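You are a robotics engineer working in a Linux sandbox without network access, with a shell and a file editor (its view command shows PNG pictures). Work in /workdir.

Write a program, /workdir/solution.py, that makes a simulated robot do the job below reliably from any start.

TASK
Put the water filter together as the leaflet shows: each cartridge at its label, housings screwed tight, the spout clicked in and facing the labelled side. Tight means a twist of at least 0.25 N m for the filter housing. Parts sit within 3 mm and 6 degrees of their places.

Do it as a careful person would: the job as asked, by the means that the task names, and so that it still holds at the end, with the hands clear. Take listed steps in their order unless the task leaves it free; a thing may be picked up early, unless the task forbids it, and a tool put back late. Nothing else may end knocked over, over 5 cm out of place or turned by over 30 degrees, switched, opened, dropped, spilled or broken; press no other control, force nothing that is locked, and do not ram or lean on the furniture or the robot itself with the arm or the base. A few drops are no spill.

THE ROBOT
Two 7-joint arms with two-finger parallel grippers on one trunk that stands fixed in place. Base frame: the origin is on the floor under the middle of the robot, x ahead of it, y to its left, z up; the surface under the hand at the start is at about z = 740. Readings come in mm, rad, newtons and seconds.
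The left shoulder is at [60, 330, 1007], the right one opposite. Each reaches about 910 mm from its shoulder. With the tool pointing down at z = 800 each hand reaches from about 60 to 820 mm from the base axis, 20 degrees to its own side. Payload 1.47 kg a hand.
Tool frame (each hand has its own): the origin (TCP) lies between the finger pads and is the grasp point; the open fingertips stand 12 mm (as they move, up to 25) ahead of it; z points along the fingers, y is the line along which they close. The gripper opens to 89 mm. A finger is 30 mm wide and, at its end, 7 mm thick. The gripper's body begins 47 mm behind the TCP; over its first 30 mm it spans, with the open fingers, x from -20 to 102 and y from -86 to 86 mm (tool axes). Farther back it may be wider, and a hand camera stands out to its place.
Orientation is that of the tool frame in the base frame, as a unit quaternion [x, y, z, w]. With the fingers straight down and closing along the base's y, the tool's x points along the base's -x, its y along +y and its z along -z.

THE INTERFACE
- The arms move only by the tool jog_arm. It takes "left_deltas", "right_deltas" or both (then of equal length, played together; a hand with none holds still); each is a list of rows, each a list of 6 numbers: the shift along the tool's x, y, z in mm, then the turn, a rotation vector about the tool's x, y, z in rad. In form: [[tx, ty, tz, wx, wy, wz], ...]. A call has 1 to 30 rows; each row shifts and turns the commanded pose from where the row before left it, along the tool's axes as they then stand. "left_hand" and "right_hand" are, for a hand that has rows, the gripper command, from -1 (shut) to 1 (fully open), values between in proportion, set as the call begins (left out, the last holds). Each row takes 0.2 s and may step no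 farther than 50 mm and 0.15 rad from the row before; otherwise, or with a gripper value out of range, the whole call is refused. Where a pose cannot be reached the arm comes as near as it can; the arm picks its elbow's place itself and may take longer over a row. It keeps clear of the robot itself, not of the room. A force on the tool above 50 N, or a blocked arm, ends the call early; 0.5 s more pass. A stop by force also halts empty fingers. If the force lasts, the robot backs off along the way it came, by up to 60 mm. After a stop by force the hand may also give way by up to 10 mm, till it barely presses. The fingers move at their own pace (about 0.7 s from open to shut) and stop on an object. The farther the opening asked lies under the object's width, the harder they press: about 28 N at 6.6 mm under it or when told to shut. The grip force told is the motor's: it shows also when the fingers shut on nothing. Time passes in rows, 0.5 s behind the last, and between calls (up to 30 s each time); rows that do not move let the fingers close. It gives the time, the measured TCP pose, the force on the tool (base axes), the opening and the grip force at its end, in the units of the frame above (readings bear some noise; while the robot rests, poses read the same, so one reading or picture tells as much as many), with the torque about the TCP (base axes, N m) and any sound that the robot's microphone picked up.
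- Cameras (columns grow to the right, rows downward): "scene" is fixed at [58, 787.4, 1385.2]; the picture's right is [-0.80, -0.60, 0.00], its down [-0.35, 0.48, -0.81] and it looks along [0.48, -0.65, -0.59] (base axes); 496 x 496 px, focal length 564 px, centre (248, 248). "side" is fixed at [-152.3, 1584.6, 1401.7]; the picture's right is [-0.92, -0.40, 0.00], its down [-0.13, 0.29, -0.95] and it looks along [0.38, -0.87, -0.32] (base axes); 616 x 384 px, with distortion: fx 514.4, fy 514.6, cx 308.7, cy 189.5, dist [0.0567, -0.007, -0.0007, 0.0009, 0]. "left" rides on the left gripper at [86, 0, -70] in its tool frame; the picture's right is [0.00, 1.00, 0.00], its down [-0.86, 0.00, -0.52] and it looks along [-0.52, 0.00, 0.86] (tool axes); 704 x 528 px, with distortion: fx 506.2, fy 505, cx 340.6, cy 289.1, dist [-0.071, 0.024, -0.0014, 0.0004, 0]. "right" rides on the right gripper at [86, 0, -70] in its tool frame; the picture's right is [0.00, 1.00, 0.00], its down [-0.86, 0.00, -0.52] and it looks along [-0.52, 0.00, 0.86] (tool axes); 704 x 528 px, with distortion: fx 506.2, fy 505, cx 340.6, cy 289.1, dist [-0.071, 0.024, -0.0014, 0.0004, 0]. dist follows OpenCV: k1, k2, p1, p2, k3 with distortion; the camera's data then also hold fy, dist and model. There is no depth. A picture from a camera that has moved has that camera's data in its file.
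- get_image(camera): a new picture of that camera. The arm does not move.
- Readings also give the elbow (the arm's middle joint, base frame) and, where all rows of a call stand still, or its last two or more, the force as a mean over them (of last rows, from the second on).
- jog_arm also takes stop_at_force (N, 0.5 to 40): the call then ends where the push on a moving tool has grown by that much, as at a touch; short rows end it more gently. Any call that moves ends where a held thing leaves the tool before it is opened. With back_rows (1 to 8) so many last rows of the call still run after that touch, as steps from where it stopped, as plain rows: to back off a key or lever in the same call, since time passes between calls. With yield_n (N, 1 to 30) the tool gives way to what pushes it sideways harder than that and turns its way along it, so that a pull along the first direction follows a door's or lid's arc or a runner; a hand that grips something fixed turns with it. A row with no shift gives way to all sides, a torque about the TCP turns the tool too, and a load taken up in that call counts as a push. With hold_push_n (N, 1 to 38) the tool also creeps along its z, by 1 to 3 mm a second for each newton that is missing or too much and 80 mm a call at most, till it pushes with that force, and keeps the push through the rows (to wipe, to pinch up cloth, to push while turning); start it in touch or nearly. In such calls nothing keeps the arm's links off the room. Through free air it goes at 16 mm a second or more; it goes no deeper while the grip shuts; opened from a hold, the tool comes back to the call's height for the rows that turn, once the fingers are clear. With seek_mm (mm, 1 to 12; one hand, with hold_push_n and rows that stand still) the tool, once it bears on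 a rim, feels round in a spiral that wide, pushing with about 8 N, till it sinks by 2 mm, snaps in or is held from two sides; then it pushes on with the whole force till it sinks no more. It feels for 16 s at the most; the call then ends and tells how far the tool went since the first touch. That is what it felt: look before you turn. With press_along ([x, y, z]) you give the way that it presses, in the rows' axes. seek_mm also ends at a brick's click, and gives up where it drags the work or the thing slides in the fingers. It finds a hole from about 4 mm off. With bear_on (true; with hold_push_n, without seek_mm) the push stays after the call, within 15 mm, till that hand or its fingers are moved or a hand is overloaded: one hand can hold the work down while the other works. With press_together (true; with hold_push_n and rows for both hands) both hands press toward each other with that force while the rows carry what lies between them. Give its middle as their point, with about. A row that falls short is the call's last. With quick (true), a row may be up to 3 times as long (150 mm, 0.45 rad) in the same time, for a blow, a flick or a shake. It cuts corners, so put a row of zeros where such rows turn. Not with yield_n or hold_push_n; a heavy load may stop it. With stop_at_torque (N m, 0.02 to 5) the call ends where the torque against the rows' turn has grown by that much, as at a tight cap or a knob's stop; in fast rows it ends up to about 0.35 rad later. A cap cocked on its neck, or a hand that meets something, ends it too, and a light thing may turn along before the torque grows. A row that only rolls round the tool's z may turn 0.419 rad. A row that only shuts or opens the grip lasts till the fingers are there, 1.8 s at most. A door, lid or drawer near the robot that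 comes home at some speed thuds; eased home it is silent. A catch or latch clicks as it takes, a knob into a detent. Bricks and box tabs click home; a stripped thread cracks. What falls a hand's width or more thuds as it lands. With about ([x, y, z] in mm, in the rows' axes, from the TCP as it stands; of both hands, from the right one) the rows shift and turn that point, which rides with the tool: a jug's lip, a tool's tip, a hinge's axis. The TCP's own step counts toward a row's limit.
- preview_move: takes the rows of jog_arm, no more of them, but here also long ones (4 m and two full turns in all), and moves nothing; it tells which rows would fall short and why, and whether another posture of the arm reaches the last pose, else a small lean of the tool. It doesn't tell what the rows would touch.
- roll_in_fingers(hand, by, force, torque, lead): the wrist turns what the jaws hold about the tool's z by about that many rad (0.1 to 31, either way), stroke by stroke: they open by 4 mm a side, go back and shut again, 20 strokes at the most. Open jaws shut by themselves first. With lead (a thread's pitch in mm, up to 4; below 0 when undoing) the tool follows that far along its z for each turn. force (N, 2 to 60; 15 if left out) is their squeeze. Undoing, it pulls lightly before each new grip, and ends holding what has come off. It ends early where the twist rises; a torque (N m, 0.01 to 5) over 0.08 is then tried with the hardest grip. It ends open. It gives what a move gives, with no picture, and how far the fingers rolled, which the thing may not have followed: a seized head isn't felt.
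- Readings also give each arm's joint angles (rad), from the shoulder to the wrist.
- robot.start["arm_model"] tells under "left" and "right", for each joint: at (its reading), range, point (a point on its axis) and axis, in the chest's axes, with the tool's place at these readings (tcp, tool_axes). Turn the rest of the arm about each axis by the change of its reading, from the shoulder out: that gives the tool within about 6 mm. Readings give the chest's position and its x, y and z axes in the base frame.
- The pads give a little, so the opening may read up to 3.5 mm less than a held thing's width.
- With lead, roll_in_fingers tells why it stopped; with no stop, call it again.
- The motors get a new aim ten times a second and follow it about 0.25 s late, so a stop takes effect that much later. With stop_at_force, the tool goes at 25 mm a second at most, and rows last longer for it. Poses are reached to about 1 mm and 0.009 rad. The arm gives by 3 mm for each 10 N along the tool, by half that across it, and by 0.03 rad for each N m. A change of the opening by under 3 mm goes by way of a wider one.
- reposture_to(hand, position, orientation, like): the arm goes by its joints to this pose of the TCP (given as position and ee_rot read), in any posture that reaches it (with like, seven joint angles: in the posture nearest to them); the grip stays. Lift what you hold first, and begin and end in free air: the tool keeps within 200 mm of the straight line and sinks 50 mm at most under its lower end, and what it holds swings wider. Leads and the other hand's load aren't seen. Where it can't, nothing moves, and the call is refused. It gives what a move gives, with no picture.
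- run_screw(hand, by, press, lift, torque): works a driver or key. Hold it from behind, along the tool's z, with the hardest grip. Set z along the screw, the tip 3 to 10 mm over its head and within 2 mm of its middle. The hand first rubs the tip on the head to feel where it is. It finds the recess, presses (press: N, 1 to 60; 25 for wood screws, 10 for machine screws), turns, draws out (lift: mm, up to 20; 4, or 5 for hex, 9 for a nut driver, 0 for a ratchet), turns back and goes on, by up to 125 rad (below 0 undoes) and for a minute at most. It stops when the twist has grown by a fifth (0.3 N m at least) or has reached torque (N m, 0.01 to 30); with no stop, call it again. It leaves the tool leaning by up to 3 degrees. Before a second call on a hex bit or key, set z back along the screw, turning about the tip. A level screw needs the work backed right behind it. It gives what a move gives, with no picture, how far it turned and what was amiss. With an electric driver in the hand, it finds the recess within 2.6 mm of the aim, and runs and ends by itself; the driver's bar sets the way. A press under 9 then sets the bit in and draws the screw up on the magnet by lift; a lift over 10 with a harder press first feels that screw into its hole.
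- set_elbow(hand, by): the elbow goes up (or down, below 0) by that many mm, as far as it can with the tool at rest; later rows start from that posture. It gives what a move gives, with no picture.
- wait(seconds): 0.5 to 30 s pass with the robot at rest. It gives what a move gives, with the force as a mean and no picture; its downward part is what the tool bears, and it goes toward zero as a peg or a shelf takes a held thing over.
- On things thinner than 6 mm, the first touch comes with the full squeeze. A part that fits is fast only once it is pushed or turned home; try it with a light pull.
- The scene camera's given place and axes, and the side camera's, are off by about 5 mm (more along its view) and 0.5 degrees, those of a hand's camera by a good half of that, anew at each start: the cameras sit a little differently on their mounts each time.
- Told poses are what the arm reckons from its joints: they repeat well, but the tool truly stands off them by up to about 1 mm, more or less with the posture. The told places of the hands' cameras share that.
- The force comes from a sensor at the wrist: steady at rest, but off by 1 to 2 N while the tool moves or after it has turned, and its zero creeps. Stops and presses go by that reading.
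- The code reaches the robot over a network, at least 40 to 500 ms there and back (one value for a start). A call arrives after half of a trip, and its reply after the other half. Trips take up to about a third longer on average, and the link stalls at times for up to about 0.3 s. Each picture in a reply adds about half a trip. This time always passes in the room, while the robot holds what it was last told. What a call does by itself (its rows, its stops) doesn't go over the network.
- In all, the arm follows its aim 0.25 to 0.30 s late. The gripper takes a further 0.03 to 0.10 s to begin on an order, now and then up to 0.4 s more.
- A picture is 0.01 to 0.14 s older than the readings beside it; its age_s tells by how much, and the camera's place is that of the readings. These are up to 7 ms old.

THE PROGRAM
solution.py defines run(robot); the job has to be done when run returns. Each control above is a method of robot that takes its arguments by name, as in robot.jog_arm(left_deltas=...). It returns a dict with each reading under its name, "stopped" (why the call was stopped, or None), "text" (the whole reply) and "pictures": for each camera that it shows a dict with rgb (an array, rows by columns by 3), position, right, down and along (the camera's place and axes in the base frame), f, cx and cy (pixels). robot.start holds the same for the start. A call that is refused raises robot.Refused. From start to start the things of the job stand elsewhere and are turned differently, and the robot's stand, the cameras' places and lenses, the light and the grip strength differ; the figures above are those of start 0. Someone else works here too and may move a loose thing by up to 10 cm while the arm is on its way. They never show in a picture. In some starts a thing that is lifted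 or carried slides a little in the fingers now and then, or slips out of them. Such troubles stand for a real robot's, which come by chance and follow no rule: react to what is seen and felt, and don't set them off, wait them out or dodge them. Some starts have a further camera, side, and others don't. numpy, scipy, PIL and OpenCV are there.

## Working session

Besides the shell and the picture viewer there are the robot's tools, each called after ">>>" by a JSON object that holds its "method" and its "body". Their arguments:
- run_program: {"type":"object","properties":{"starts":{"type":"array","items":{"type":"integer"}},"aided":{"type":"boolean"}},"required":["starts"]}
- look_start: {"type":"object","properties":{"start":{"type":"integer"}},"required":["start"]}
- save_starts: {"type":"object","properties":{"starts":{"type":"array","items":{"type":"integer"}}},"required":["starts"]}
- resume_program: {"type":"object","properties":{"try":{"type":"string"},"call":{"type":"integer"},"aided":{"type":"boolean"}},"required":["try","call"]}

Start 0 reads:
t: 0.0
left_position: [422.0, 189.7, 1082.7]
left_ee_rot: [0.0, 1.0, 0.0, 0.0]
left_contact_force: [0.0, 0.0, 0.0]
left_moment: [0.0, 0.0, 0.0]
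left_opening: 88.8
left_grasp_force: 0.1
left_joint angles: [0.929, -0.347, -0.459, 2.018, -0.154, 1.44, -2.628]
left_elbow: [44.9, 388.1, 1299.2]
right_position: [430.3, -169.8, 1067.7]
right_ee_rot: [0.0, 1.0, 0.001, 0.0]
right_contact_force: [0.0, 0.0, 0.0]
right_moment: [0.0, 0.0, 0.0]
right_opening: 88.8
right_grasp_force: 0.1
right_joint angles: [1.44, -0.424, -0.84, 2.009, -0.314, 1.431, -2.45]
right_elbow: [87.1, -423.1, 1288.1]
chest position: [0.1, 0.1, 1007.0]
chest axes: [[1.0, 0.0004, 0.0], [-0.0004, 1.0, 0.0], [0.0, 0.0, 1.0]]
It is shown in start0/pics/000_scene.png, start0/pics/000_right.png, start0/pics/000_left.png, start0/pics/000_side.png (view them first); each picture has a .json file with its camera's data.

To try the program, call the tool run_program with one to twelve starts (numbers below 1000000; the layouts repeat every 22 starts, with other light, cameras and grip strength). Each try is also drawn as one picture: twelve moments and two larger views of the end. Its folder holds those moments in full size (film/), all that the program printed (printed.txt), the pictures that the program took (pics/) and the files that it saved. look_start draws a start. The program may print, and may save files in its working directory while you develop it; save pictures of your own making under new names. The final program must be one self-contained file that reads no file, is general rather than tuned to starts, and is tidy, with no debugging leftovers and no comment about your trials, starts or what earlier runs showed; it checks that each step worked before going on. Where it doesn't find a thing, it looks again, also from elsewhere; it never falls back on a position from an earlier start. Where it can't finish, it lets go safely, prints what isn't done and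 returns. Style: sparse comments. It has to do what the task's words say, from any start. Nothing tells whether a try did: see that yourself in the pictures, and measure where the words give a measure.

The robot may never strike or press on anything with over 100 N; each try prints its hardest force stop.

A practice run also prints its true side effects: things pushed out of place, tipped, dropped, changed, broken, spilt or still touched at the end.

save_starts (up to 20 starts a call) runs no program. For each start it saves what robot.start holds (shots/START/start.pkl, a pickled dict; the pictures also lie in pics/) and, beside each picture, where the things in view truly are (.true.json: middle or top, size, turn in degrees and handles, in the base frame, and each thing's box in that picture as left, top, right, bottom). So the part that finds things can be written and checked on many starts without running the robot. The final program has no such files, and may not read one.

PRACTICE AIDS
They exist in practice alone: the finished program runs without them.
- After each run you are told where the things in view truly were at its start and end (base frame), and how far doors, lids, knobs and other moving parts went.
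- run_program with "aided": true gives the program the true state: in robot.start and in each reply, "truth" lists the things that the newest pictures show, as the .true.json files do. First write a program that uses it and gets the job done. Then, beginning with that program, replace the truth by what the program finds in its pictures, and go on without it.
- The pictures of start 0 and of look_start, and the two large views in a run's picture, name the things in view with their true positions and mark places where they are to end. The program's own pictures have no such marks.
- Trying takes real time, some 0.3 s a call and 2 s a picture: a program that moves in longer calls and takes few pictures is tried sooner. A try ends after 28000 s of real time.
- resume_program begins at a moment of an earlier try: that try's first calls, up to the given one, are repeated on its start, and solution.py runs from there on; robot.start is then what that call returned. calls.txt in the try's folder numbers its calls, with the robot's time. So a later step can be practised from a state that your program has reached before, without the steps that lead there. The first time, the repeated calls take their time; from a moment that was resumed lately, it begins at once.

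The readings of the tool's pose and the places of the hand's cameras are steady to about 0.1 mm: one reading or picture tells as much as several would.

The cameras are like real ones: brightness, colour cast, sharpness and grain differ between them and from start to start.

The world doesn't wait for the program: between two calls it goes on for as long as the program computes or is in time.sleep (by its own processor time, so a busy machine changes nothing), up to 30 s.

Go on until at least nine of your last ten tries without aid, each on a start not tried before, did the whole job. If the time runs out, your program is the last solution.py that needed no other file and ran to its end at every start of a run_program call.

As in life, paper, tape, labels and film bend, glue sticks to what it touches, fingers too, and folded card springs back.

```bash
cd /workdir; ls -laR . | head -60; cat start0/pics/*.json; nproc; free -g; python3 --version
```

```text
.:
total 16
drwxr-xr-x  4 agent agent 4096 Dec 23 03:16 .
drwxr-xr-x 22 root  root  4096 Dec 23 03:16 ..
drwxr-xr-x  2 agent agent 4096 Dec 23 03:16 pics
drwxr-xr-x  3 agent agent 4096 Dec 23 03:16 start0

./pics:
total 8
drwxr-xr-x 2 agent agent 4096 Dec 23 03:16 .
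drwxr-xr-x 4 agent agent 4096 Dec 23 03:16 ..

./start0:
total 12
drwxr-xr-x 3 agent agent 4096 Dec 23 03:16 .
drwxr-xr-x 4 agent agent 4096 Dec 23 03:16 ..
drwxr-xr-x 2 agent agent 4096 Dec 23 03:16 pics

./start0/pics:
total 1724
drwxr-xr-x 2 agent agent   4096 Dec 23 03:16 .
drwxr-xr-x 3 agent agent   4096 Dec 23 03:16 ..
-rw-r--r-- 1 agent agent    268 Jan  1  1970 000_left.json
-rw-r--r-- 1 agent agent 557827 Jan  1  1970 000_left.png
-rw-r--r-- 1 agent agent    268 Jan  1  1970 000_right.json
-rw-r--r-- 1 agent agent 398958 Jan  1  1970 000_right.png
-rw-r--r-- 1 agent agent    194 Jan  1  1970 000_scene.json
-rw-r--r-- 1 agent agent 418792 Jan  1  1970 000_scene.png
-rw-r--r-- 1 agent agent    276 Jan  1  1970 000_side.json
-rw-r--r-- 1 agent agent 354701 Jan  1  1970 000_side.png
{"position": [335.3, 189.8, 1151.9], "right": [-0.0005, 1.0, -0.0], "down": [0.8549, 0.0005, 0.5189], "along": [0.5189, 0.0003, -0.8549], "f": 506.2, "cx": 340.6, "cy": 289.1, "fy": 505.0, "dist": [-0.071, 0.024, -0.0014, 0.0004, 0], "model": "radial", "age_s": 0.038}{"position": [344.1, -170.2, 1138.1], "right": [-0.0009, 1.0, 0.001], "down": [0.855, 0.0003, 0.5187], "along": [0.5187, 0.0013, -0.855], "f": 506.2, "cx": 340.6, "cy": 289.1, "fy": 505.0, "dist": [-0.071, 0.024, -0.0014, 0.0004, 0], "model": "radial", "age_s": 0.039}{"position": [58.0, 787.4, 1385.2], "right": [-0.803, -0.596, 0.0], "down": [-0.3526, 0.4751, -0.8062], "along": [0.4805, -0.6474, -0.5916], "f": 564.2, "cx": 248.0, "cy": 248.0, "age_s": 0.069}{"position": [-152.3, 1584.6, 1401.7], "right": [-0.9159, -0.4015, 0.0], "down": [-0.1293, 0.2949, -0.9468], "along": [0.3801, -0.8671, -0.322], "f": 514.4, "cx": 308.7, "cy": 189.5, "fy": 514.6, "dist": [0.0567, -0.007, -0.0007, 0.0009, 0], "model": "radial", "age_s": 0.076}2
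               total        used        free      shared  buff/cache   available
Mem:               3           0           3           0           0           3
Swap:              0           0           0
Python 3.13.15
```

View /workdir/start0/pics/000_scene.png

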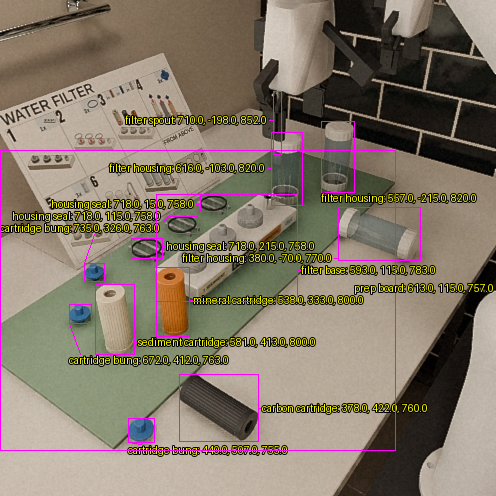

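View /workdir/start0/pics/000_right.png

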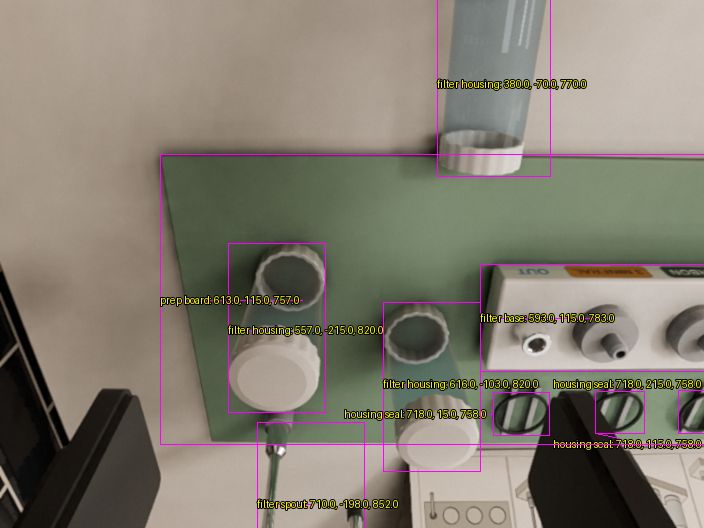

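View /workdir/start0/pics/000_left.png

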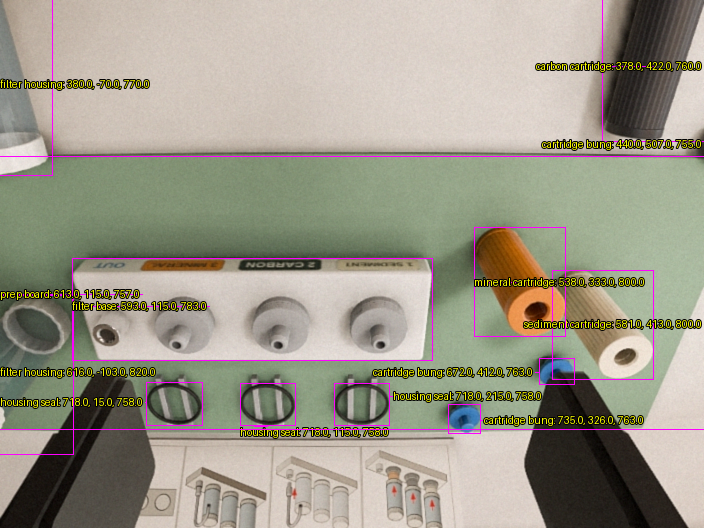

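View /workdir/start0/pics/000_side.png

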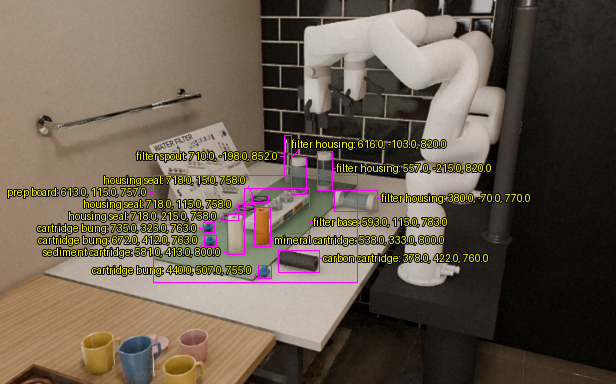

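>>> {"method": "save_starts", "body": {"starts": [0,1,2,3,4,5,6,7,8,9,10,11,12,13,14,15,16,17,18,19]}}

```text
shots/0: start.pkl, pics/000_scene.true.json, pics/000_right.true.json, pics/000_left.true.json, pics/000_side.true.json
shots/1: start.pkl, pics/000_scene.true.json, pics/000_right.true.json, pics/000_left.true.json, pics/000_side.true.json
shots/2: start.pkl, pics/000_scene.true.json, pics/000_right.true.json, pics/000_left.true.json, pics/000_side.true.json
shots/3: start.pkl, pics/000_scene.true.json, pics/000_right.true.json, pics/000_left.true.json, pics/000_side.true.json
shots/4: start.pkl, pics/000_scene.true.json, pics/000_right.true.json, pics/000_left.true.json, pics/000_side.true.json
shots/5: start.pkl, pics/000_scene.true.json, pics/000_right.true.json, pics/000_left.true.json, pics/000_side.true.json
shots/6: start.pkl, pics/000_scene.true.json, pics/000_right.true.json, pics/000_left.true.json, pics/000_side.true.json
shots/7: start.pkl, pics/000_scene.true.json, pics/000_right.true.json, pics/000_left.true.json, pics/000_side.true.json
shots/8: start.pkl, pics/000_scene.true.json, pics/000_right.true.json, pics/000_left.true.json, pics/000_side.true.json
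shots/9: start.pkl, pics/000_scene.true.json, pics/000_right.true.json, pics/000_left.true.json, pics/000_side.true.json
shots/10: start.pkl, pics/000_scene.true.json, pics/000_right.true.json, pics/000_left.true.json, pics/000_side.true.json
shots/11: start.pkl, pics/000_scene.true.json, pics/000_right.true.json, pics/000_left.true.json, pics/000_side.true.json
shots/12: start.pkl, pics/000_scene.true.json, pics/000_right.true.json, pics/000_left.true.json, pics/000_side.true.json
shots/13: start.pkl, pics/000_scene.true.json, pics/000_right.true.json, pics/000_left.true.json, pics/000_side.true.json
shots/14: start.pkl, pics/000_scene.true.json, pics/000_right.true.json, pics/000_left.true.json, pics/000_side.true.json
shots/15: start.pkl, pics/000_scene.true.json, pics/000_right.true.json, pics/000_left.true.json, pics/000_side.true.json
shots/16: start.pkl, pics/000_scene.true.json, pics/000_right.true.json, pics/000_left.true.json, pics/000_side.true.json
shots/17: start.pkl, pics/000_scene.true.json, pics/000_right.true.json, pics/000_left.true.json, pics/000_side.true.json
shots/18: start.pkl, pics/000_scene.true.json, pics/000_right.true.json, pics/000_left.true.json, pics/000_side.true.json
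shots/19: start.pkl, pics/000_scene.true.json, pics/000_right.true.json, pics/000_left.true.json, pics/000_side.true.json
```

>>> {"method": "save_starts", "body": {"starts": [20,21,22,23,24,25,26,27,28,29,30,31,32,33,34,35,36,37,38,39]}}

```text
shots/20: start.pkl, pics/000_scene.true.json, pics/000_right.true.json, pics/000_left.true.json, pics/000_side.true.json
shots/21: start.pkl, pics/000_scene.true.json, pics/000_right.true.json, pics/000_left.true.json, pics/000_side.true.json
shots/22: start.pkl, pics/000_scene.true.json, pics/000_right.true.json, pics/000_left.true.json, pics/000_side.true.json
shots/23: start.pkl, pics/000_scene.true.json, pics/000_right.true.json, pics/000_left.true.json, pics/000_side.true.json
shots/24: start.pkl, pics/000_scene.true.json, pics/000_right.true.json, pics/000_left.true.json, pics/000_side.true.json
shots/25: start.pkl, pics/000_scene.true.json, pics/000_right.true.json, pics/000_left.true.json, pics/000_side.true.json
shots/26: start.pkl, pics/000_scene.true.json, pics/000_right.true.json, pics/000_left.true.json, pics/000_side.true.json
shots/27: start.pkl, pics/000_scene.true.json, pics/000_right.true.json, pics/000_left.true.json, pics/000_side.true.json
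shots/28: start.pkl, pics/000_scene.true.json, pics/000_right.true.json, pics/000_left.true.json, pics/000_side.true.json
shots/29: start.pkl, pics/000_scene.true.json, pics/000_right.true.json, pics/000_left.true.json, pics/000_side.true.json
shots/30: start.pkl, pics/000_scene.true.json, pics/000_right.true.json, pics/000_left.true.json, pics/000_side.true.json
shots/31: start.pkl, pics/000_scene.true.json, pics/000_right.true.json, pics/000_left.true.json, pics/000_side.true.json
shots/32: start.pkl, pics/000_scene.true.json, pics/000_right.true.json, pics/000_left.true.json, pics/000_side.true.json
shots/33: start.pkl, pics/000_scene.true.json, pics/000_right.true.json, pics/000_left.true.json, pics/000_side.true.json
shots/34: start.pkl, pics/000_scene.true.json, pics/000_right.true.json, pics/000_left.true.json, pics/000_side.true.json
shots/35: start.pkl, pics/000_scene.true.json, pics/000_right.true.json, pics/000_left.true.json, pics/000_side.true.json
shots/36: start.pkl, pics/000_scene.true.json, pics/000_right.true.json, pics/000_left.true.json, pics/000_side.true.json
shots/37: start.pkl, pics/000_scene.true.json, pics/000_right.true.json, pics/000_left.true.json, pics/000_side.true.json
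shots/38: start.pkl, pics/000_scene.true.json, pics/000_right.true.json, pics/000_left.true.json, pics/000_side.true.json
shots/39: start.pkl, pics/000_scene.true.json, pics/000_right.true.json, pics/000_left.true.json, pics/000_side.true.json
```

```bash
cd /workdir; ls shots/0 shots/0/pics; cat shots/0/pics/000_scene.true.json; echo; python3 -c "
import pickle
s=pickle.load(open('shots/0/start.pkl','rb'))
for k,v in s.items():
    if k=='pictures':
        for c,p in v.items(): print(c,{a:(b if a!='rgb' else b.shape) for a,b in p.items()})
    else: print(k,':',v)
"; pip list 2>/dev/null
```

```text
shots/0:
pics
start.pkl

shots/0/pics:
000_left.json
000_left.png
000_left.true.json
000_right.json
000_right.png
000_right.true.json
000_scene.json
000_scene.png
000_scene.true.json
000_side.json
000_side.png
000_side.true.json
{"time_s": 0.0, "things": [{"name": "housing seal", "centre": [718.0, 215.0, 758.0], "size": [58.0, 58.0, 4.0], "yaw": -90.0, "tilt": 0, "foot_top_z": [756.0, 760.0], "box": [131, 238, 162, 258]}, {"name": "sediment cartridge", "centre": [581.0, 413.0, 800.0], "size": [42.0, 42.0, 105.0], "yaw": -54.0, "tilt": 0, "foot_top_z": [748.0, 853.0], "box": [95, 284, 134, 354]}, {"name": "cartridge bung", "centre": [735.0, 326.0, 763.0], "size": [34.0, 34.0, 30.0], "yaw": 127.0, "tilt": 0, "foot_top_z": [748.0, 778.0], "box": [84, 263, 104, 281]}, {"name": "housing seal", "centre": [718.0, 115.0, 758.0], "size": [58.0, 58.0, 4.0], "yaw": -90.0, "tilt": 0, "foot_top_z": [756.0, 760.0], "box": [167, 216, 197, 233]}, {"name": "carbon cartridge", "centre": [378.0, 422.0, 760.0], "size": [42.0, 42.0, 105.0], "yaw": 89.0, "tilt": 90, "foot_top_z": [735.0, 786.0], "box": [179, 374, 258, 441]}, {"name": "cartridge bung", "centre": [440.0, 507.0, 755.0], "size": [34.0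, 34.0, 30.0], "yaw": -57.0, "tilt": 0, "foot_top_z": [740.0, 770.0], "box": [128, 418, 154, 442]}, {"name": "housing seal", "centre": [718.0, 15.0, 758.0], "size": [58.0, 58.0, 4.0], "yaw": -90.0, "tilt": 0, "foot_top_z": [756.0, 760.0], "box": [200, 195, 227, 211]}, {"name": "mineral cartridge", "centre": [538.0, 333.0, 800.0], "size": [42.0, 42.0, 105.0], "yaw": -113.0, "tilt": 0, "foot_top_z": [748.0, 853.0], "box": [156, 267, 189, 336]}, {"name": "cartridge bung", "centre": [672.0, 412.0, 763.0], "size": [34.0, 34.0, 30.0], "yaw": -19.0, "tilt": 0, "foot_top_z": [748.0, 778.0], "box": [69, 304, 91, 323]}, {"name": "filter housing", "centre": [380.0, -70.0, 770.0], "size": [59.0, 59.0, 144.0], "yaw": 90.0, "tilt": 90, "foot_top_z": [737.0, 802.0], "box": [338, 207, 420, 260]}, {"name": "filter housing", "centre": [557.0, -215.0, 820.0], "size": [59.0, 59.0, 144.0], "yaw": -130.0, "tilt": 0, "foot_top_z": [748.0, 892.0], "box": [321, 121, 354, 192]}, {"name": "filter housing", "centre": [616.0, -103.0, 820.0], "size": [59.0, 59.0, 144.0], "yaw": 83.0, "tilt": 0, "foot_top_z": [748.0, 892.0], "box": [271, 132, 302, 205]}, {"name": "filter spout", "centre": [710.0, -198.0, 852.0], "size": [20.0, 92.0, 201.0], "yaw": -160.0, "tilt": 2, "foot_top_z": [750.0, 953.0], "box": [273, 91, 281, 154]}, {"name": "filter base", "centre": [593.0, 115.0, 783.0], "size": [310.0, 96.0, 70.0], "yaw": -90.0, "tilt": 0, "foot_top_z": [748.0, 818.0], "box": [156, 194, 297, 301]}, {"name": "prep board", "centre": [613.0, 115.0, 757.0], "size": [860.0, 320.0, 34.0], "yaw": -90.0, "tilt": 0, "foot_top_z": [740.0, 774.0], "box": [0, 150, 395, 450]}]}
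stopped : None
text : t: 0.0
left_position: [422.0, 189.7, 1082.7]
left_ee_rot: [0.0, 1.0, 0.0, 0.0]
left_contact_force: [0.0, 0.0, 0.0]
left_moment: [0.0, 0.0, 0.0]
left_opening: 88.8
left_grasp_force: 0.1
left_joint angles: [0.929, -0.347, -0.459, 2.018, -0.154, 1.44, -2.628]
left_elbow: [44.9, 388.1, 1299.2]
right_position: [430.3, -169.8, 1067.7]
right_ee_rot: [0.0, 1.0, 0.001, 0.0]
right_contact_force: [0.0, 0.0, 0.0]
right_moment: [0.0, 0.0, 0.0]
right_opening: 88.8
right_grasp_force: 0.1
right_joint angles: [1.44, -0.424, -0.84, 2.009, -0.314, 1.431, -2.45]
right_elbow: [87.1, -423.1, 1288.1]
chest position: [0.1, 0.1, 1007.0]
chest axes: [[1.0, 0.0004, 0.0], [-0.0004, 1.0, 0.0], [0.0, 0.0, 1.0]]
t : 0.0
left_position : [422.0, 189.7, 1082.7]
left_ee_rot : [0.0, 1.0, 0.0, 0.0]
left_contact_force : [0.0, 0.0, 0.0]
left_moment : [0.0, 0.0, 0.0]
left_opening : 88.8
left_grasp_force : 0.1
left_joint angles : [0.929, -0.347, -0.459, 2.018, -0.154, 1.44, -2.628]
left_elbow : [44.9, 388.1, 1299.2]
right_position : [430.3, -169.8, 1067.7]
right_ee_rot : [0.0, 1.0, 0.001, 0.0]
right_contact_force : [0.0, 0.0, 0.0]
right_moment : [0.0, 0.0, 0.0]
right_opening : 88.8
right_grasp_force : 0.1
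right_joint angles : [1.44, -0.424, -0.84, 2.009, -0.314, 1.431, -2.45]
right_elbow : [87.1, -423.1, 1288.1]
chest position : [0.1, 0.1, 1007.0]
chest axes : [[1.0, 0.0004, 0.0], [-0.0004, 1.0, 0.0], [0.0, 0.0, 1.0]]
scene {'position': array([  58. ,  787.4, 1385.2]), 'right': array([-0.803, -0.596,  0.   ]), 'down': array([-0.3526,  0.4751, -0.8062]), 'along': array([ 0.4805, -0.6474, -0.5916]), 'f': 564.2, 'cx': 248.0, 'cy': 248.0, 'age_s': 0.069, 'rgb': (496, 496, 3)}
right {'position': array([ 344.1, -170.2, 1138.1]), 'right': array([-9.e-04,  1.e+00,  1.e-03]), 'down': array([8.550e-01, 3.000e-04, 5.187e-01]), 'along': array([ 0.5187,  0.0013, -0.855 ]), 'f': 506.2, 'cx': 340.6, 'cy': 289.1, 'fy': 505.0, 'dist': array([-0.071 ,  0.024 , -0.0014,  0.0004,  0.    ]), 'model': 'radial', 'age_s': 0.039, 'rgb': (528, 704, 3)}
left {'position': array([ 335.3,  189.8, 1151.9]), 'right': array([-5.e-04,  1.e+00, -0.e+00]), 'down': array([8.549e-01, 5.000e-04, 5.189e-01]), 'along': array([ 5.189e-01,  3.000e-04, -8.549e-01]), 'f': 506.2, 'cx': 340.6, 'cy': 289.1, 'fy': 505.0, 'dist': array([-0.071 ,  0.024 , -0.0014,  0.0004,  0.    ]), 'model': 'radial', 'age_s': 0.038, 'rgb': (528, 704, 3)}
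side {'position': array([-152.3, 1584.6, 1401.7]), 'right': array([-0.9159, -0.4015,  0.    ]), 'down': array([-0.1293,  0.2949, -0.9468]), 'along': array([ 0.3801, -0.8671, -0.322 ]), 'f': 514.4, 'cx': 308.7, 'cy': 189.5, 'fy': 514.6, 'dist': array([ 0.0567, -0.007 , -0.0007,  0.0009,  0.    ]), 'model': 'radial', 'age_s': 0.076, 'rgb': (384, 616, 3)}
arm_model : {'left': {'at': [0.92799, -0.34697, -0.4592, 2.0169, -0.15272, 1.43937, -2.62829], 'range': [[-3.05433, 3.05433], [-2.02458, 2.05949], [-3.05433, 3.05433], [-0.05236, 3.15905], [-3.05433, 3.05433], [-1.65806, 3.10669], [-3.05433, 3.05433]], 'point': [[60.0, 330.0, 0.0], [60.0, 330.0, 0.0], [0.3, 409.8, 275.5], [45.4, 388.3, 291.5], [355.8, 227.0, 322.7], [355.8, 227.0, 322.7], [422.1, 189.7, 225.7]], 'axis': [[0.0, 0.0, -1.0], [0.8004, 0.5995, 0.0], [0.2039, -0.2722, -0.9404], [0.4677, 0.871, -0.1507], [-0.8639, 0.4865, 0.1307], [0.4907, 0.8713, 0.0001], [-0.0003, 0.0, 1.0]], 'slides': [False, False, False, False, False, False, False], 'tcp': [422.1, 189.7, 75.9], 'tool_axes': [[-1.0, -0.0003, -0.0003], [-0.0003, 1.0, 0.0], [0.0003, 0.0, -1.0]]}, 'right': {'at': [1.43955, -0.42446, -0.83968, 2.00905, -0.31381, 1.43187, -2.45097], 'range': [[-3.05433, 3.05433], [-2.02458, 2.05949], [-3.05433, 3.05433], [-0.05236, 3.15905], [-3.05433, 3.05433], [-1.65806, 3.10669], [-3.05433, 3.05433]], 'point': [[60.0, -330.0, 0.0], [60.0, -330.0, 0.0], [44.2, -449.6, 267.0], [87.1, -423.1, 281.4], [371.6, -218.9, 307.3], [371.6, -218.9, 307.3], [430.2, -170.3, 210.3]], 'axis': [[0.0, 0.0, 1.0], [-0.9914, 0.1308, 0.0], [-0.0539, -0.4083, 0.9113], [-0.5733, 0.7599, 0.3066], [0.7632, 0.6313, -0.1377], [-0.6373, 0.7706, 0.0009], [0.0001, 0.0013, -1.0]], 'slides': [False, False, False, False, False, False, False], 'tcp': [430.2, -170.1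, 60.5], 'tool_axes': [[-1.0, -0.0004, -0.0001], [-0.0004, 1.0, 0.0013], [0.0001, 0.0013, -1.0]]}}
```

```bash
cd /workdir; mkdir -p tmp; cat > montage.py <<'E'
import sys,cv2,numpy as np
def montage(files,out,cols,scale=1.0,labels=None):
    ims=[cv2.imread(f) if isinstance(f,str) else f for f in files]
    ims=[cv2.resize(i,None,fx=scale,fy=scale,interpolation=cv2.INTER_AREA if scale<1 else cv2.INTER_CUBIC) for i in ims]
    h=max(i.shape[0] for i in ims);w=max(i.shape[1] for i in ims)
    rows=(len(ims)+cols-1)//cols
    M=np.zeros((rows*h,cols*w,3),np.uint8)
    for k,i in enumerate(ims):
        if labels: cv2.putText(i,str(labels[k]),(5,20),0,0.7,(0,255,255),2)
        M[k//cols*h:k//cols*h+i.shape[0],k%cols*w:k%cols*w+i.shape[1]]=i
    cv2.imwrite(out,M)
if __name__=='__main__':
    montage(sys.argv[4:],sys.argv[1],int(sys.argv[2]),float(sys.argv[3]))
E
python3 -c "
from montage import *
montage([f'shots/{i}/pics/000_scene.png' for i in range(12)],'tmp/m1.png',4,1,list(range(12)))
montage([f'shots/{i}/pics/000_scene.png' for i in range(12,24)],'tmp/m2.png',4,1,list(range(12,24)))
"
```

```text
(no output)
```

View /workdir/tmp/m1.png

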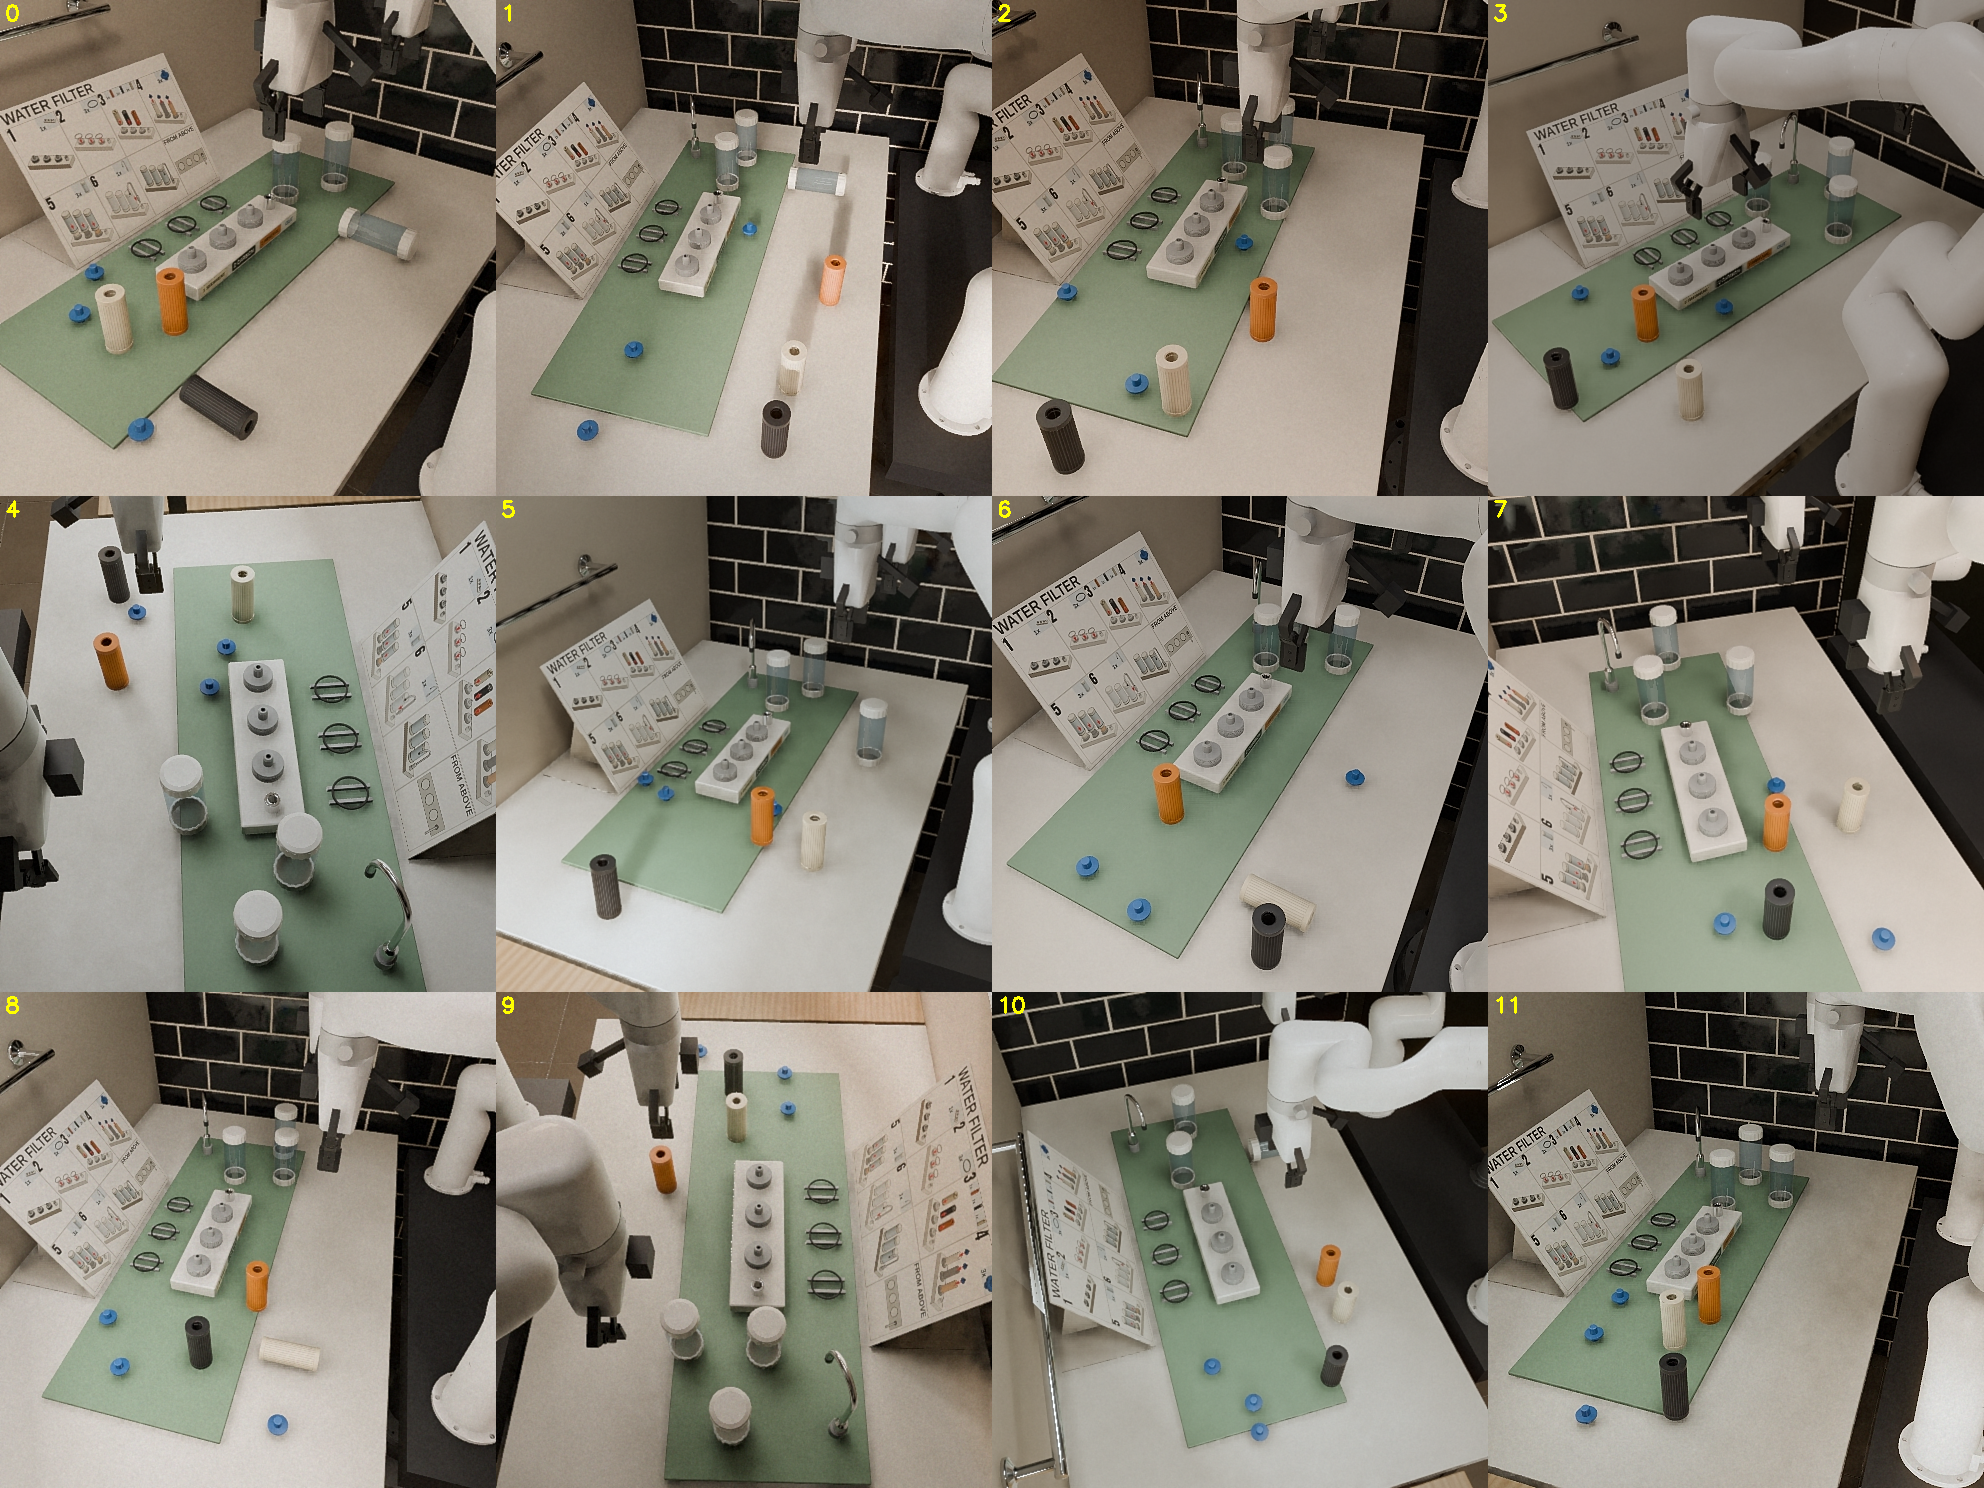

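View /workdir/tmp/m2.png

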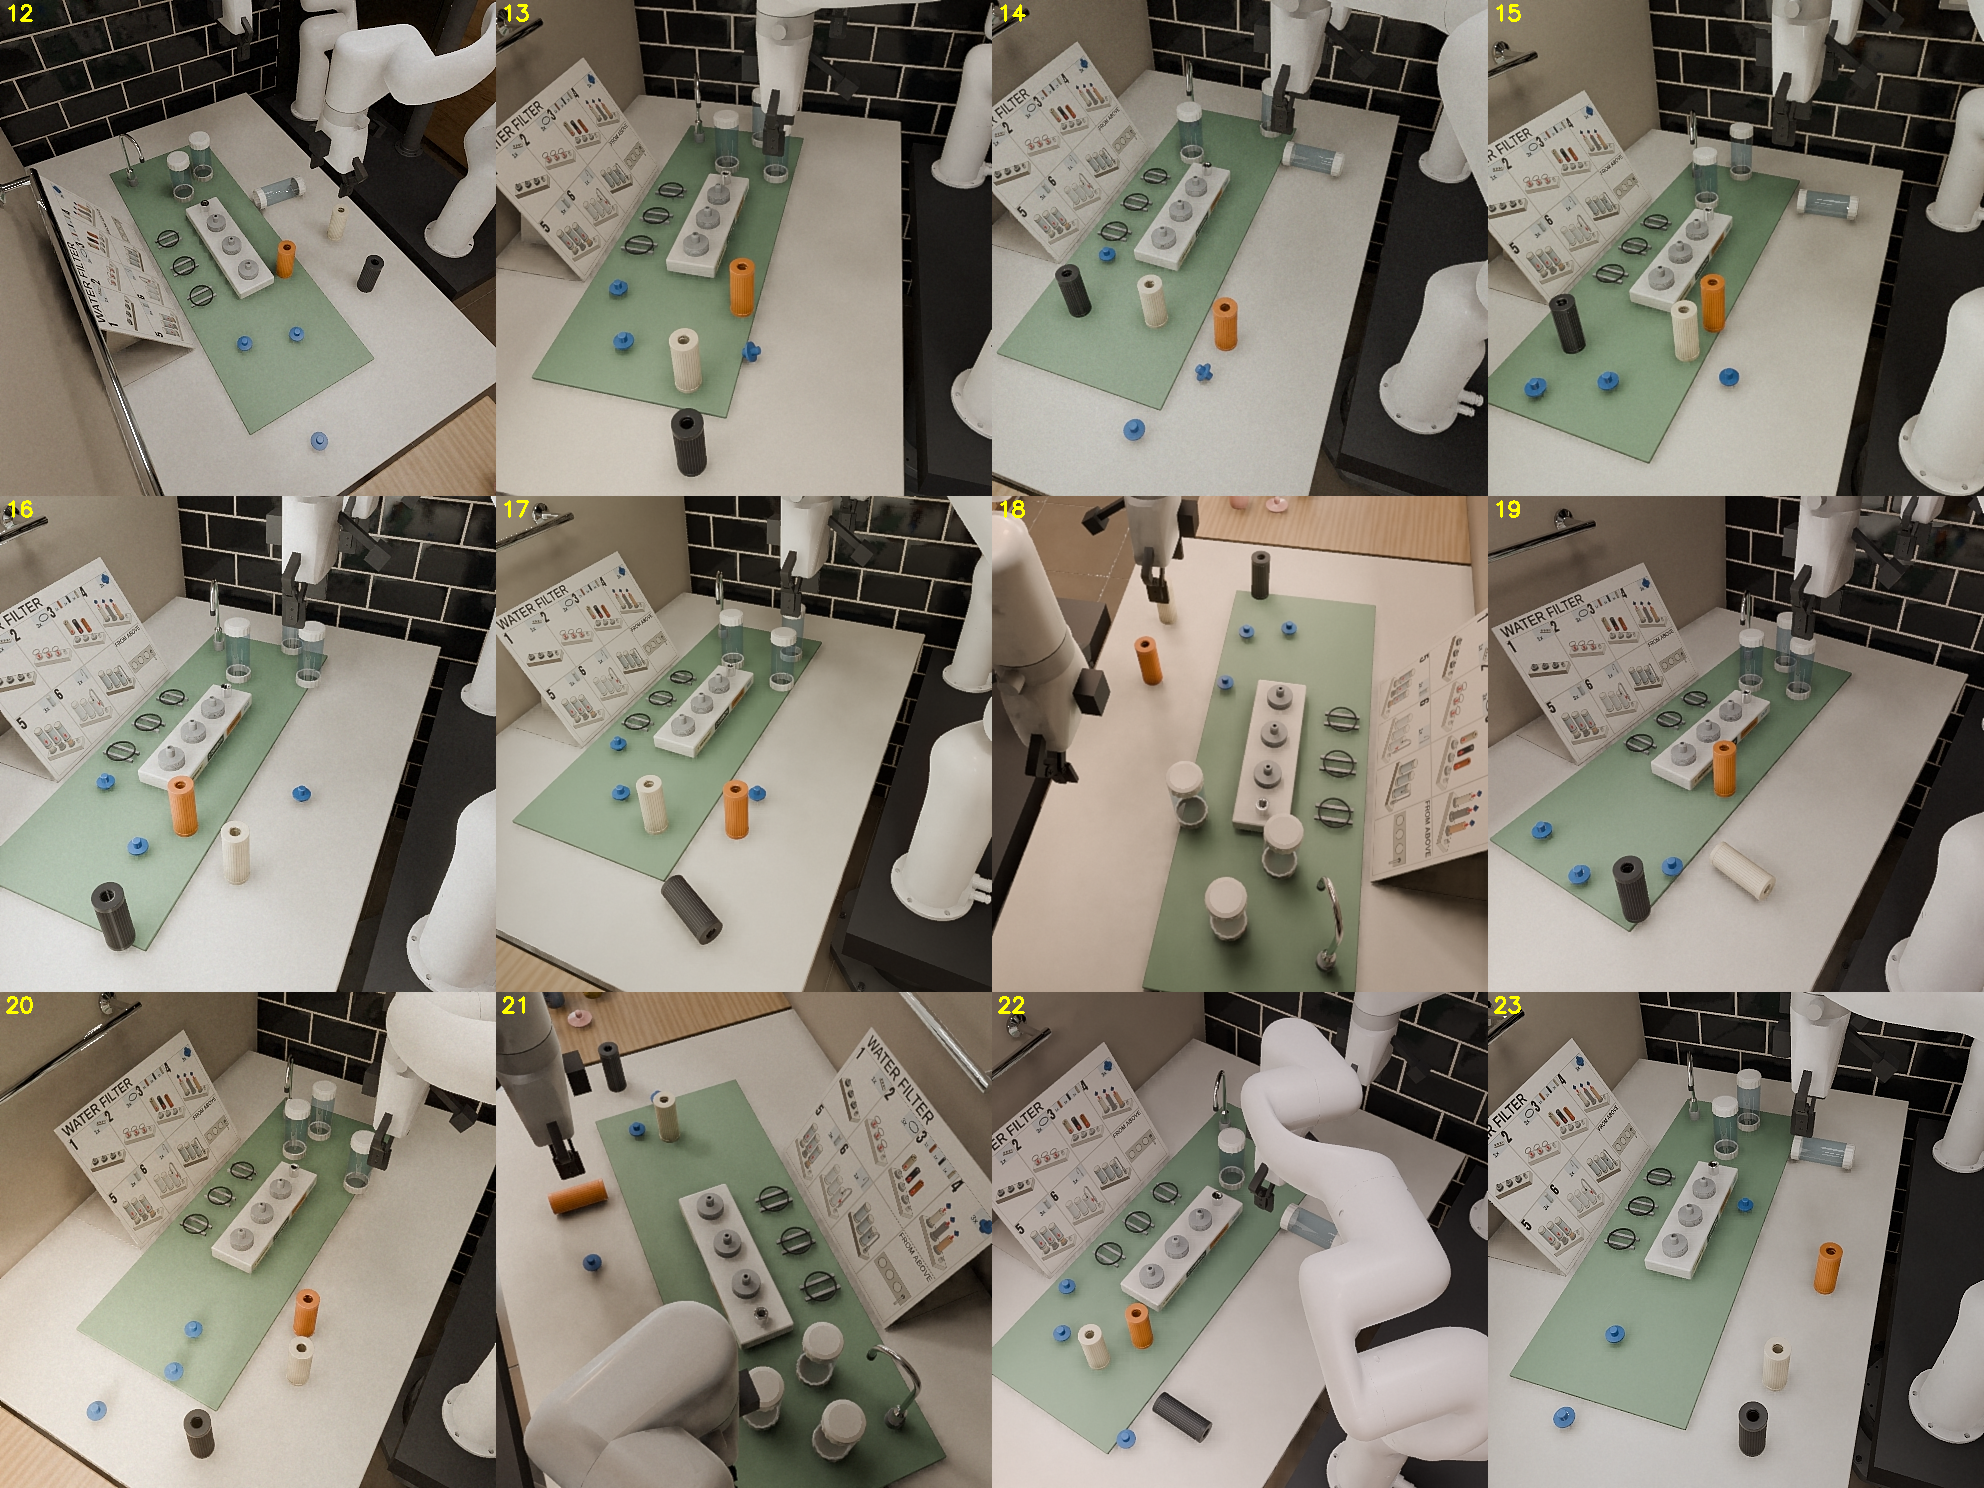

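```bash
cd /workdir; cat > truth.py <<'E'
import json,glob
def things(s):
    T={}
    for f in sorted(glob.glob(f'shots/{s}/pics/*.true.json')):
        for t in json.load(open(f))['things']:
            T[(t['name'],tuple(t.get('centre',t.get('top',[]))))]=t
    return sorted(T.values(),key=lambda t:(t['name'],t['centre'][1]))
E
python3 -c "
from truth import *
import pickle
ab={'housing seal':'seal','cartridge bung':'b','filter housing':'H','filter spout':'SP','filter base':'BASE','prep board':'board','carbon cartridge':'car','mineral cartridge':'min','sediment cartridge':'sed'}
for s in list(range(23)):
    o=[]
    for t in things(s):
        n=ab.get(t['name'])
        if n is None: print('other',t); continue
        c=t['centre']
        if n=='seal' and o[-1].startswith('seal'): continue
        x=f'{n}({c[0]:.0f},{c[1]:.0f}'+(f',{c[2]:.0f}' if n in('board',) or t['tilt']>3 else '')
        if n in('SP','BASE','board') or t['tilt']>3: x+=f' y{t[\"yaw\"]:.0f}'
        if t['tilt']: x+=f' T{t[\"tilt\"]}'
        o.append(x+')')
    print(s,' '.join(o))
"

```

```text
0 car(378,422,760 y89 T90) b(735,326) b(672,412) b(440,507) BASE(593,115 y-90) H(557,-215) H(616,-103) H(380,-70,770 y90 T90) SP(710,-198 y-160 T2) seal(718,15) min(538,333) board(613,115,757 y-90) sed(581,413)
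1 car(348,483) b(501,1) b(629,377) b(642,535) BASE(593,65 y-90) H(581,-296) H(373,-217,770 y-89 T90) H(601,-173) SP(710,-248 y-160 T2) seal(718,-35) min(298,150) board(613,65,757 y-90) sed(341,369)
2 car(591,523) b(501,29) b(751,255) b(551,396) BASE(593,15 y-90) H(527,-343) H(605,-228) H(477,-108) SP(710,-298 y-160 T2) seal(718,-85) min(409,224) board(613,15,757 y-90) sed(486,403)
3 car(508,592) b(488,255) b(709,435) b(528,488) BASE(593,165 y-90) H(611,-217) H(499,-92) H(690,-31) SP(710,-148 y-160 T2) seal(718,65) min(539,399) board(613,165,757 y-90) sed(352,450)
4 car(348,483) b(511,233) b(545,319) b(384,423) BASE(593,115 y-90) H(554,-201) H(616,-102) H(467,-3) SP(710,-198 y-160 T2) seal(718,15) min(349,275) board(613,115,757 y-90) sed(581,404)
5 car(629,560) b(469,219) b(751,228) b(687,257) BASE(593,65 y-90) H(563,-311) H(622,-203) H(350,-61) SP(710,-248 y-160 T2) seal(718,-35) min(462,297) sed(357,319)
6 car(350,432) b(349,73) b(647,445) b(535,467) BASE(593,65 y-90) H(625,-293) H(497,-236) H(643,-165) SP(710,-248 y-160 T2) seal(718,-35) min(595,293) board(613,65,757 y-90) sed(366,362,760 y89 T90)
7 car(540,261) b(456,2) b(615,242) b(394,322) BASE(593,-35 y-90) H(583,-448) H(643,-265) H(458,-248) SP(710,-348 y-160 T2) seal(718,-135) min(494,113) board(613,-35,757 y-90) sed(354,107)
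8 car(529,359) b(729,323) b(660,416) b(369,446) BASE(593,65 y-90) H(513,-334) H(488,-213) H(615,-187) SP(710,-248 y-160 T2) seal(718,-35) min(461,210) board(613,65,757 y-90) sed(375,315,760 y90 T90)
9 car(536,429) b(654,373) b(648,476) b(454,547) BASE(593,65 y-90) H(555,-284) H(605,-161) H(474,-152) SP(710,-248 y-160 T2) seal(718,-35) min(409,182) board(613,65,757 y-90) sed(546,308)
10 car(467,390) b(688,307) b(631,401) b(636,456) BASE(593,15 y-90) H(583,-352) H(373,-226,770 y-91 T90) H(628,-195) SP(710,-298 y-160 T2) seal(718,-85) min(392,168) board(613,15,757 y-90) sed(391,261)
11 car(466,385) b(676,162) b(672,273) b(594,442) BASE(593,-35 y-90) H(593,-400) H(489,-313) H(611,-244) SP(710,-348 y-160 T2) seal(718,-135) min(497,150) sed(531,237)
12 car(348,334) b(689,326) b(576,365) b(661,573) BASE(593,65 y-90) H(527,-214) H(612,-167) H(376,-23,770 y85 T90) SP(710,-248 y-160 T2) seal(718,-35) min(504,202) board(613,65,757 y-90) sed(318,167)
13 car(484,520) b(708,242) b(440,326,756 y-16 T60) b(651,355) BASE(593,15 y-90) H(557,-364) H(618,-220) H(494,-208) SP(710,-298 y-160 T2) seal(718,-85) min(478,230) board(613,15,757 y-90) sed(526,399)
14 car(682,363) b(696,233) b(410,413,754 y-168 T127) b(475,541) BASE(593,65 y-90) H(514,-323) H(372,-215,769 y89 T90) H(668,-145) SP(710,-248 y-160 T2) seal(718,-35) min(399,334) sed(536,337)
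15 car(680,348) b(398,321) b(575,402) b(676,453) BASE(593,65 y-90) H(611,-330) H(352,-234,769 y96 T90) H(643,-165) SP(710,-248 y-160 T2) seal(718,-35) min(468,215) sed(486,293)
16 car(495,493) b(352,131) b(691,252) b(554,355) BASE(593,65 y-90) H(546,-355) H(461,-230) H(621,-183) SP(710,-248 y-160 T2) seal(718,-35) min(508,280) board(613,65,757 y-90) sed(391,326)
17 car(385,529,760 y63 T90) b(708,251) b(389,263) b(620,369) BASE(593,65 y-90) H(505,-250) H(633,-156) H(480,-112) SP(710,-248 y-160 T2) seal(718,-35) min(391,349) board(613,65,757 y-90) sed(524,402)
18 car(509,539) b(478,265) b(499,407) b(588,431) BASE(593,115 y-90) H(567,-198) H(634,-88) H(469,-23) SP(710,-198 y-160 T2) seal(718,15) min(323,270) board(613,115,757 y-90) sed(316,441)
19 car(465,464) b(463,380) b(697,440) b(576,470) BASE(593,65 y-90) H(613,-294) H(527,-198) H(643,-165) SP(710,-248 y-160 T2) seal(718,-35) min(495,178) board(613,65,757 y-90) sed(366,326,760 y-99 T90)
20 car(443,604) b(571,439) b(553,527) b(627,649) BASE(593,115 y-90) H(621,-213) H(643,-115) H(463,-82) SP(710,-198 y-160 T2) seal(718,15) min(397,322) board(613,115,757 y-90) sed(364,414)
21 car(527,681) b(360,266) b(527,526) b(595,592) BASE(593,165 y-90) H(618,-177) H(536,-93) H(643,-65) SP(710,-148 y-160 T2) seal(718,65) min(374,411,760 y-92 T90) board(613,165,757 y-90) sed(587,497)
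22 car(379,422,760 y89 T90) b(735,326) b(672,412) b(440,507) BASE(593,115 y-90) H(557,-215) H(616,-103) H(380,-70,770 y90 T90) SP(710,-198 y-160 T2) seal(718,15) min(538,333) sed(581,413)
```

```bash
cd /workdir; cat > lib0.py <<'E'
import numpy as np, cv2, pickle
from scipy.spatial.transform import Rotation as Rot
np.set_printoptions(precision=2, suppress=True, linewidth=200)
DOWN = np.diag([-1., 1., -1.])
def rz(a): return Rot.from_euler('z', a, degrees=True).as_matrix()
def ry(a): return Rot.from_euler('y', a, degrees=True).as_matrix()
def rx(a): return Rot.from_euler('x', a, degrees=True).as_matrix()
class Bot:
    def __init__(s, robot):
        s.r = robot; s.last = robot.start; s.n = 0
    def pose(s, h):
        return np.array(s.last[h + '_position'], float), Rot.from_quat(s.last[h + '_ee_rot']).as_matrix()
    def rows(s, p0, R0, p1, R1, step=40, turn=0.14):
        rv = Rot.from_matrix(R0.T @ R1).as_rotvec()
        n = int(max(1, np.ceil(np.linalg.norm(p1 - p0) / step), np.ceil(np.linalg.norm(rv) / turn)))
        out = []
        for i in range(n):
            R = R0 @ Rot.from_rotvec(rv * i / n).as_matrix()
            out.append([float(v) for v in np.r_[R.T @ (p1 - p0) / n, rv / n]])
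        return out
    def jog(s, h, rows, grip=None, **kw):
        for i in range(0, len(rows), 30):
            a = {h + '_deltas': rows[i:i + 30]}
            if grip is not None: a[h + '_hand'] = float(np.clip(grip / 44.4 - 1, -1, 1))
            s.last = s.r.jog_arm(**a, **kw)
            if s.last['stopped']: break
        return s.last
    def move(s, h, p, R=None, step=40, turn=0.14, **kw):
        p0, R0 = s.pose(h)
        return s.jog(h, s.rows(p0, R0, np.array(p, float), R0 if R is None else R, step, turn), **kw)
    def grip(s, h, w):
        return s.jog(h, [[0] * 6], grip=w)
    def show(s, h, tag=''):
        l = s.last
        print(tag, 't', l['t'], 'p', l[h + '_position'], 'rv', Rot.from_matrix(s.pose(h)[1] @ DOWN.T).as_rotvec(degrees=True), 'F', l[h + '_contact_force'], 'M', l[h + '_moment'], 'o', l[h + '_opening'], 'g', l[h + '_grasp_force'], 'stop', l['stopped'], {k: v for k, v in l.items() if 'sound' in k})
    def pic(s, h, name=None):
        r = s.r.get_image(camera=h)
        p = r['pictures'][h]
        if name:
            cv2.imwrite(name + '.png', p['rgb'][..., ::-1])
            pickle.dump((p, r.get('truth')), open(name + '.pkl', 'wb'))
        s.truth = r.get('truth')
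        return p
    def aim(s, target, R, dist):
        cam = np.array(target, float) - R @ np.array([-0.5189, 0, 0.8549]) * dist
        return cam - R @ np.array([86, 0, -70.])
E
cat > e1.py <<'E'
def run(robot):
    b = Bot(robot)
    print(robot.start['truth'])
    print([m for m in dir(robot) if not m.startswith('_')])
    R = ry(-30) @ DOWN
    r = b.move('left', [560, 200, 1060], R)
    print(r.keys()); print(r['text']); print(r['pictures'].keys())
    r = robot.get_image(camera='left'); print(r.keys()); print(r['text'])
    b.pic('left', 'leaf1')
    b.move('left', [680, 220, 1020], R); b.show('left'); b.pic('left', 'leaf2')
    b.move('left', [680, 30, 1020], R); b.show('left'); b.pic('left', 'leaf3')
    b.move('left', [500, 115, 1000], R)
    b.move('left', b.aim([593, 115, 790], ry(-35) @ DOWN, 280), ry(-35) @ DOWN); b.show('left'); b.pic('left', 'base1')
    b.move('left', b.aim([593, 25, 790], ry(-35) @ DOWN, 200), ry(-35) @ DOWN); b.show('left'); b.pic('left', 'base2')
    b.move('left', [500, 200, 1000], DOWN)
    b.move('left', [700, 215, 1000], DOWN)
    b.move('left', [700, 215, 820], DOWN); b.show('left'); b.pic('left', 'seal')
    b.move('left', [700, 215, 1000], DOWN)
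    b.move('left', [440, 507, 1000], DOWN)
    b.move('left', [440, 507, 800], DOWN); b.show('left'); b.pic('left', 'bung')
    b.move('left', [440, 507, 1000], DOWN)
    b.move('right', [620, -198, 1050], ry(-15) @ DOWN); b.show('right'); b.pic('right', 'spout')
    b.move('right', [380, -70, 1000], DOWN)
    b.move('right', [340, -70, 880], DOWN); b.show('right'); b.pic('right', 'hous')
E
cat lib0.py e1.py > solution.py
```

```text
(no output)
```

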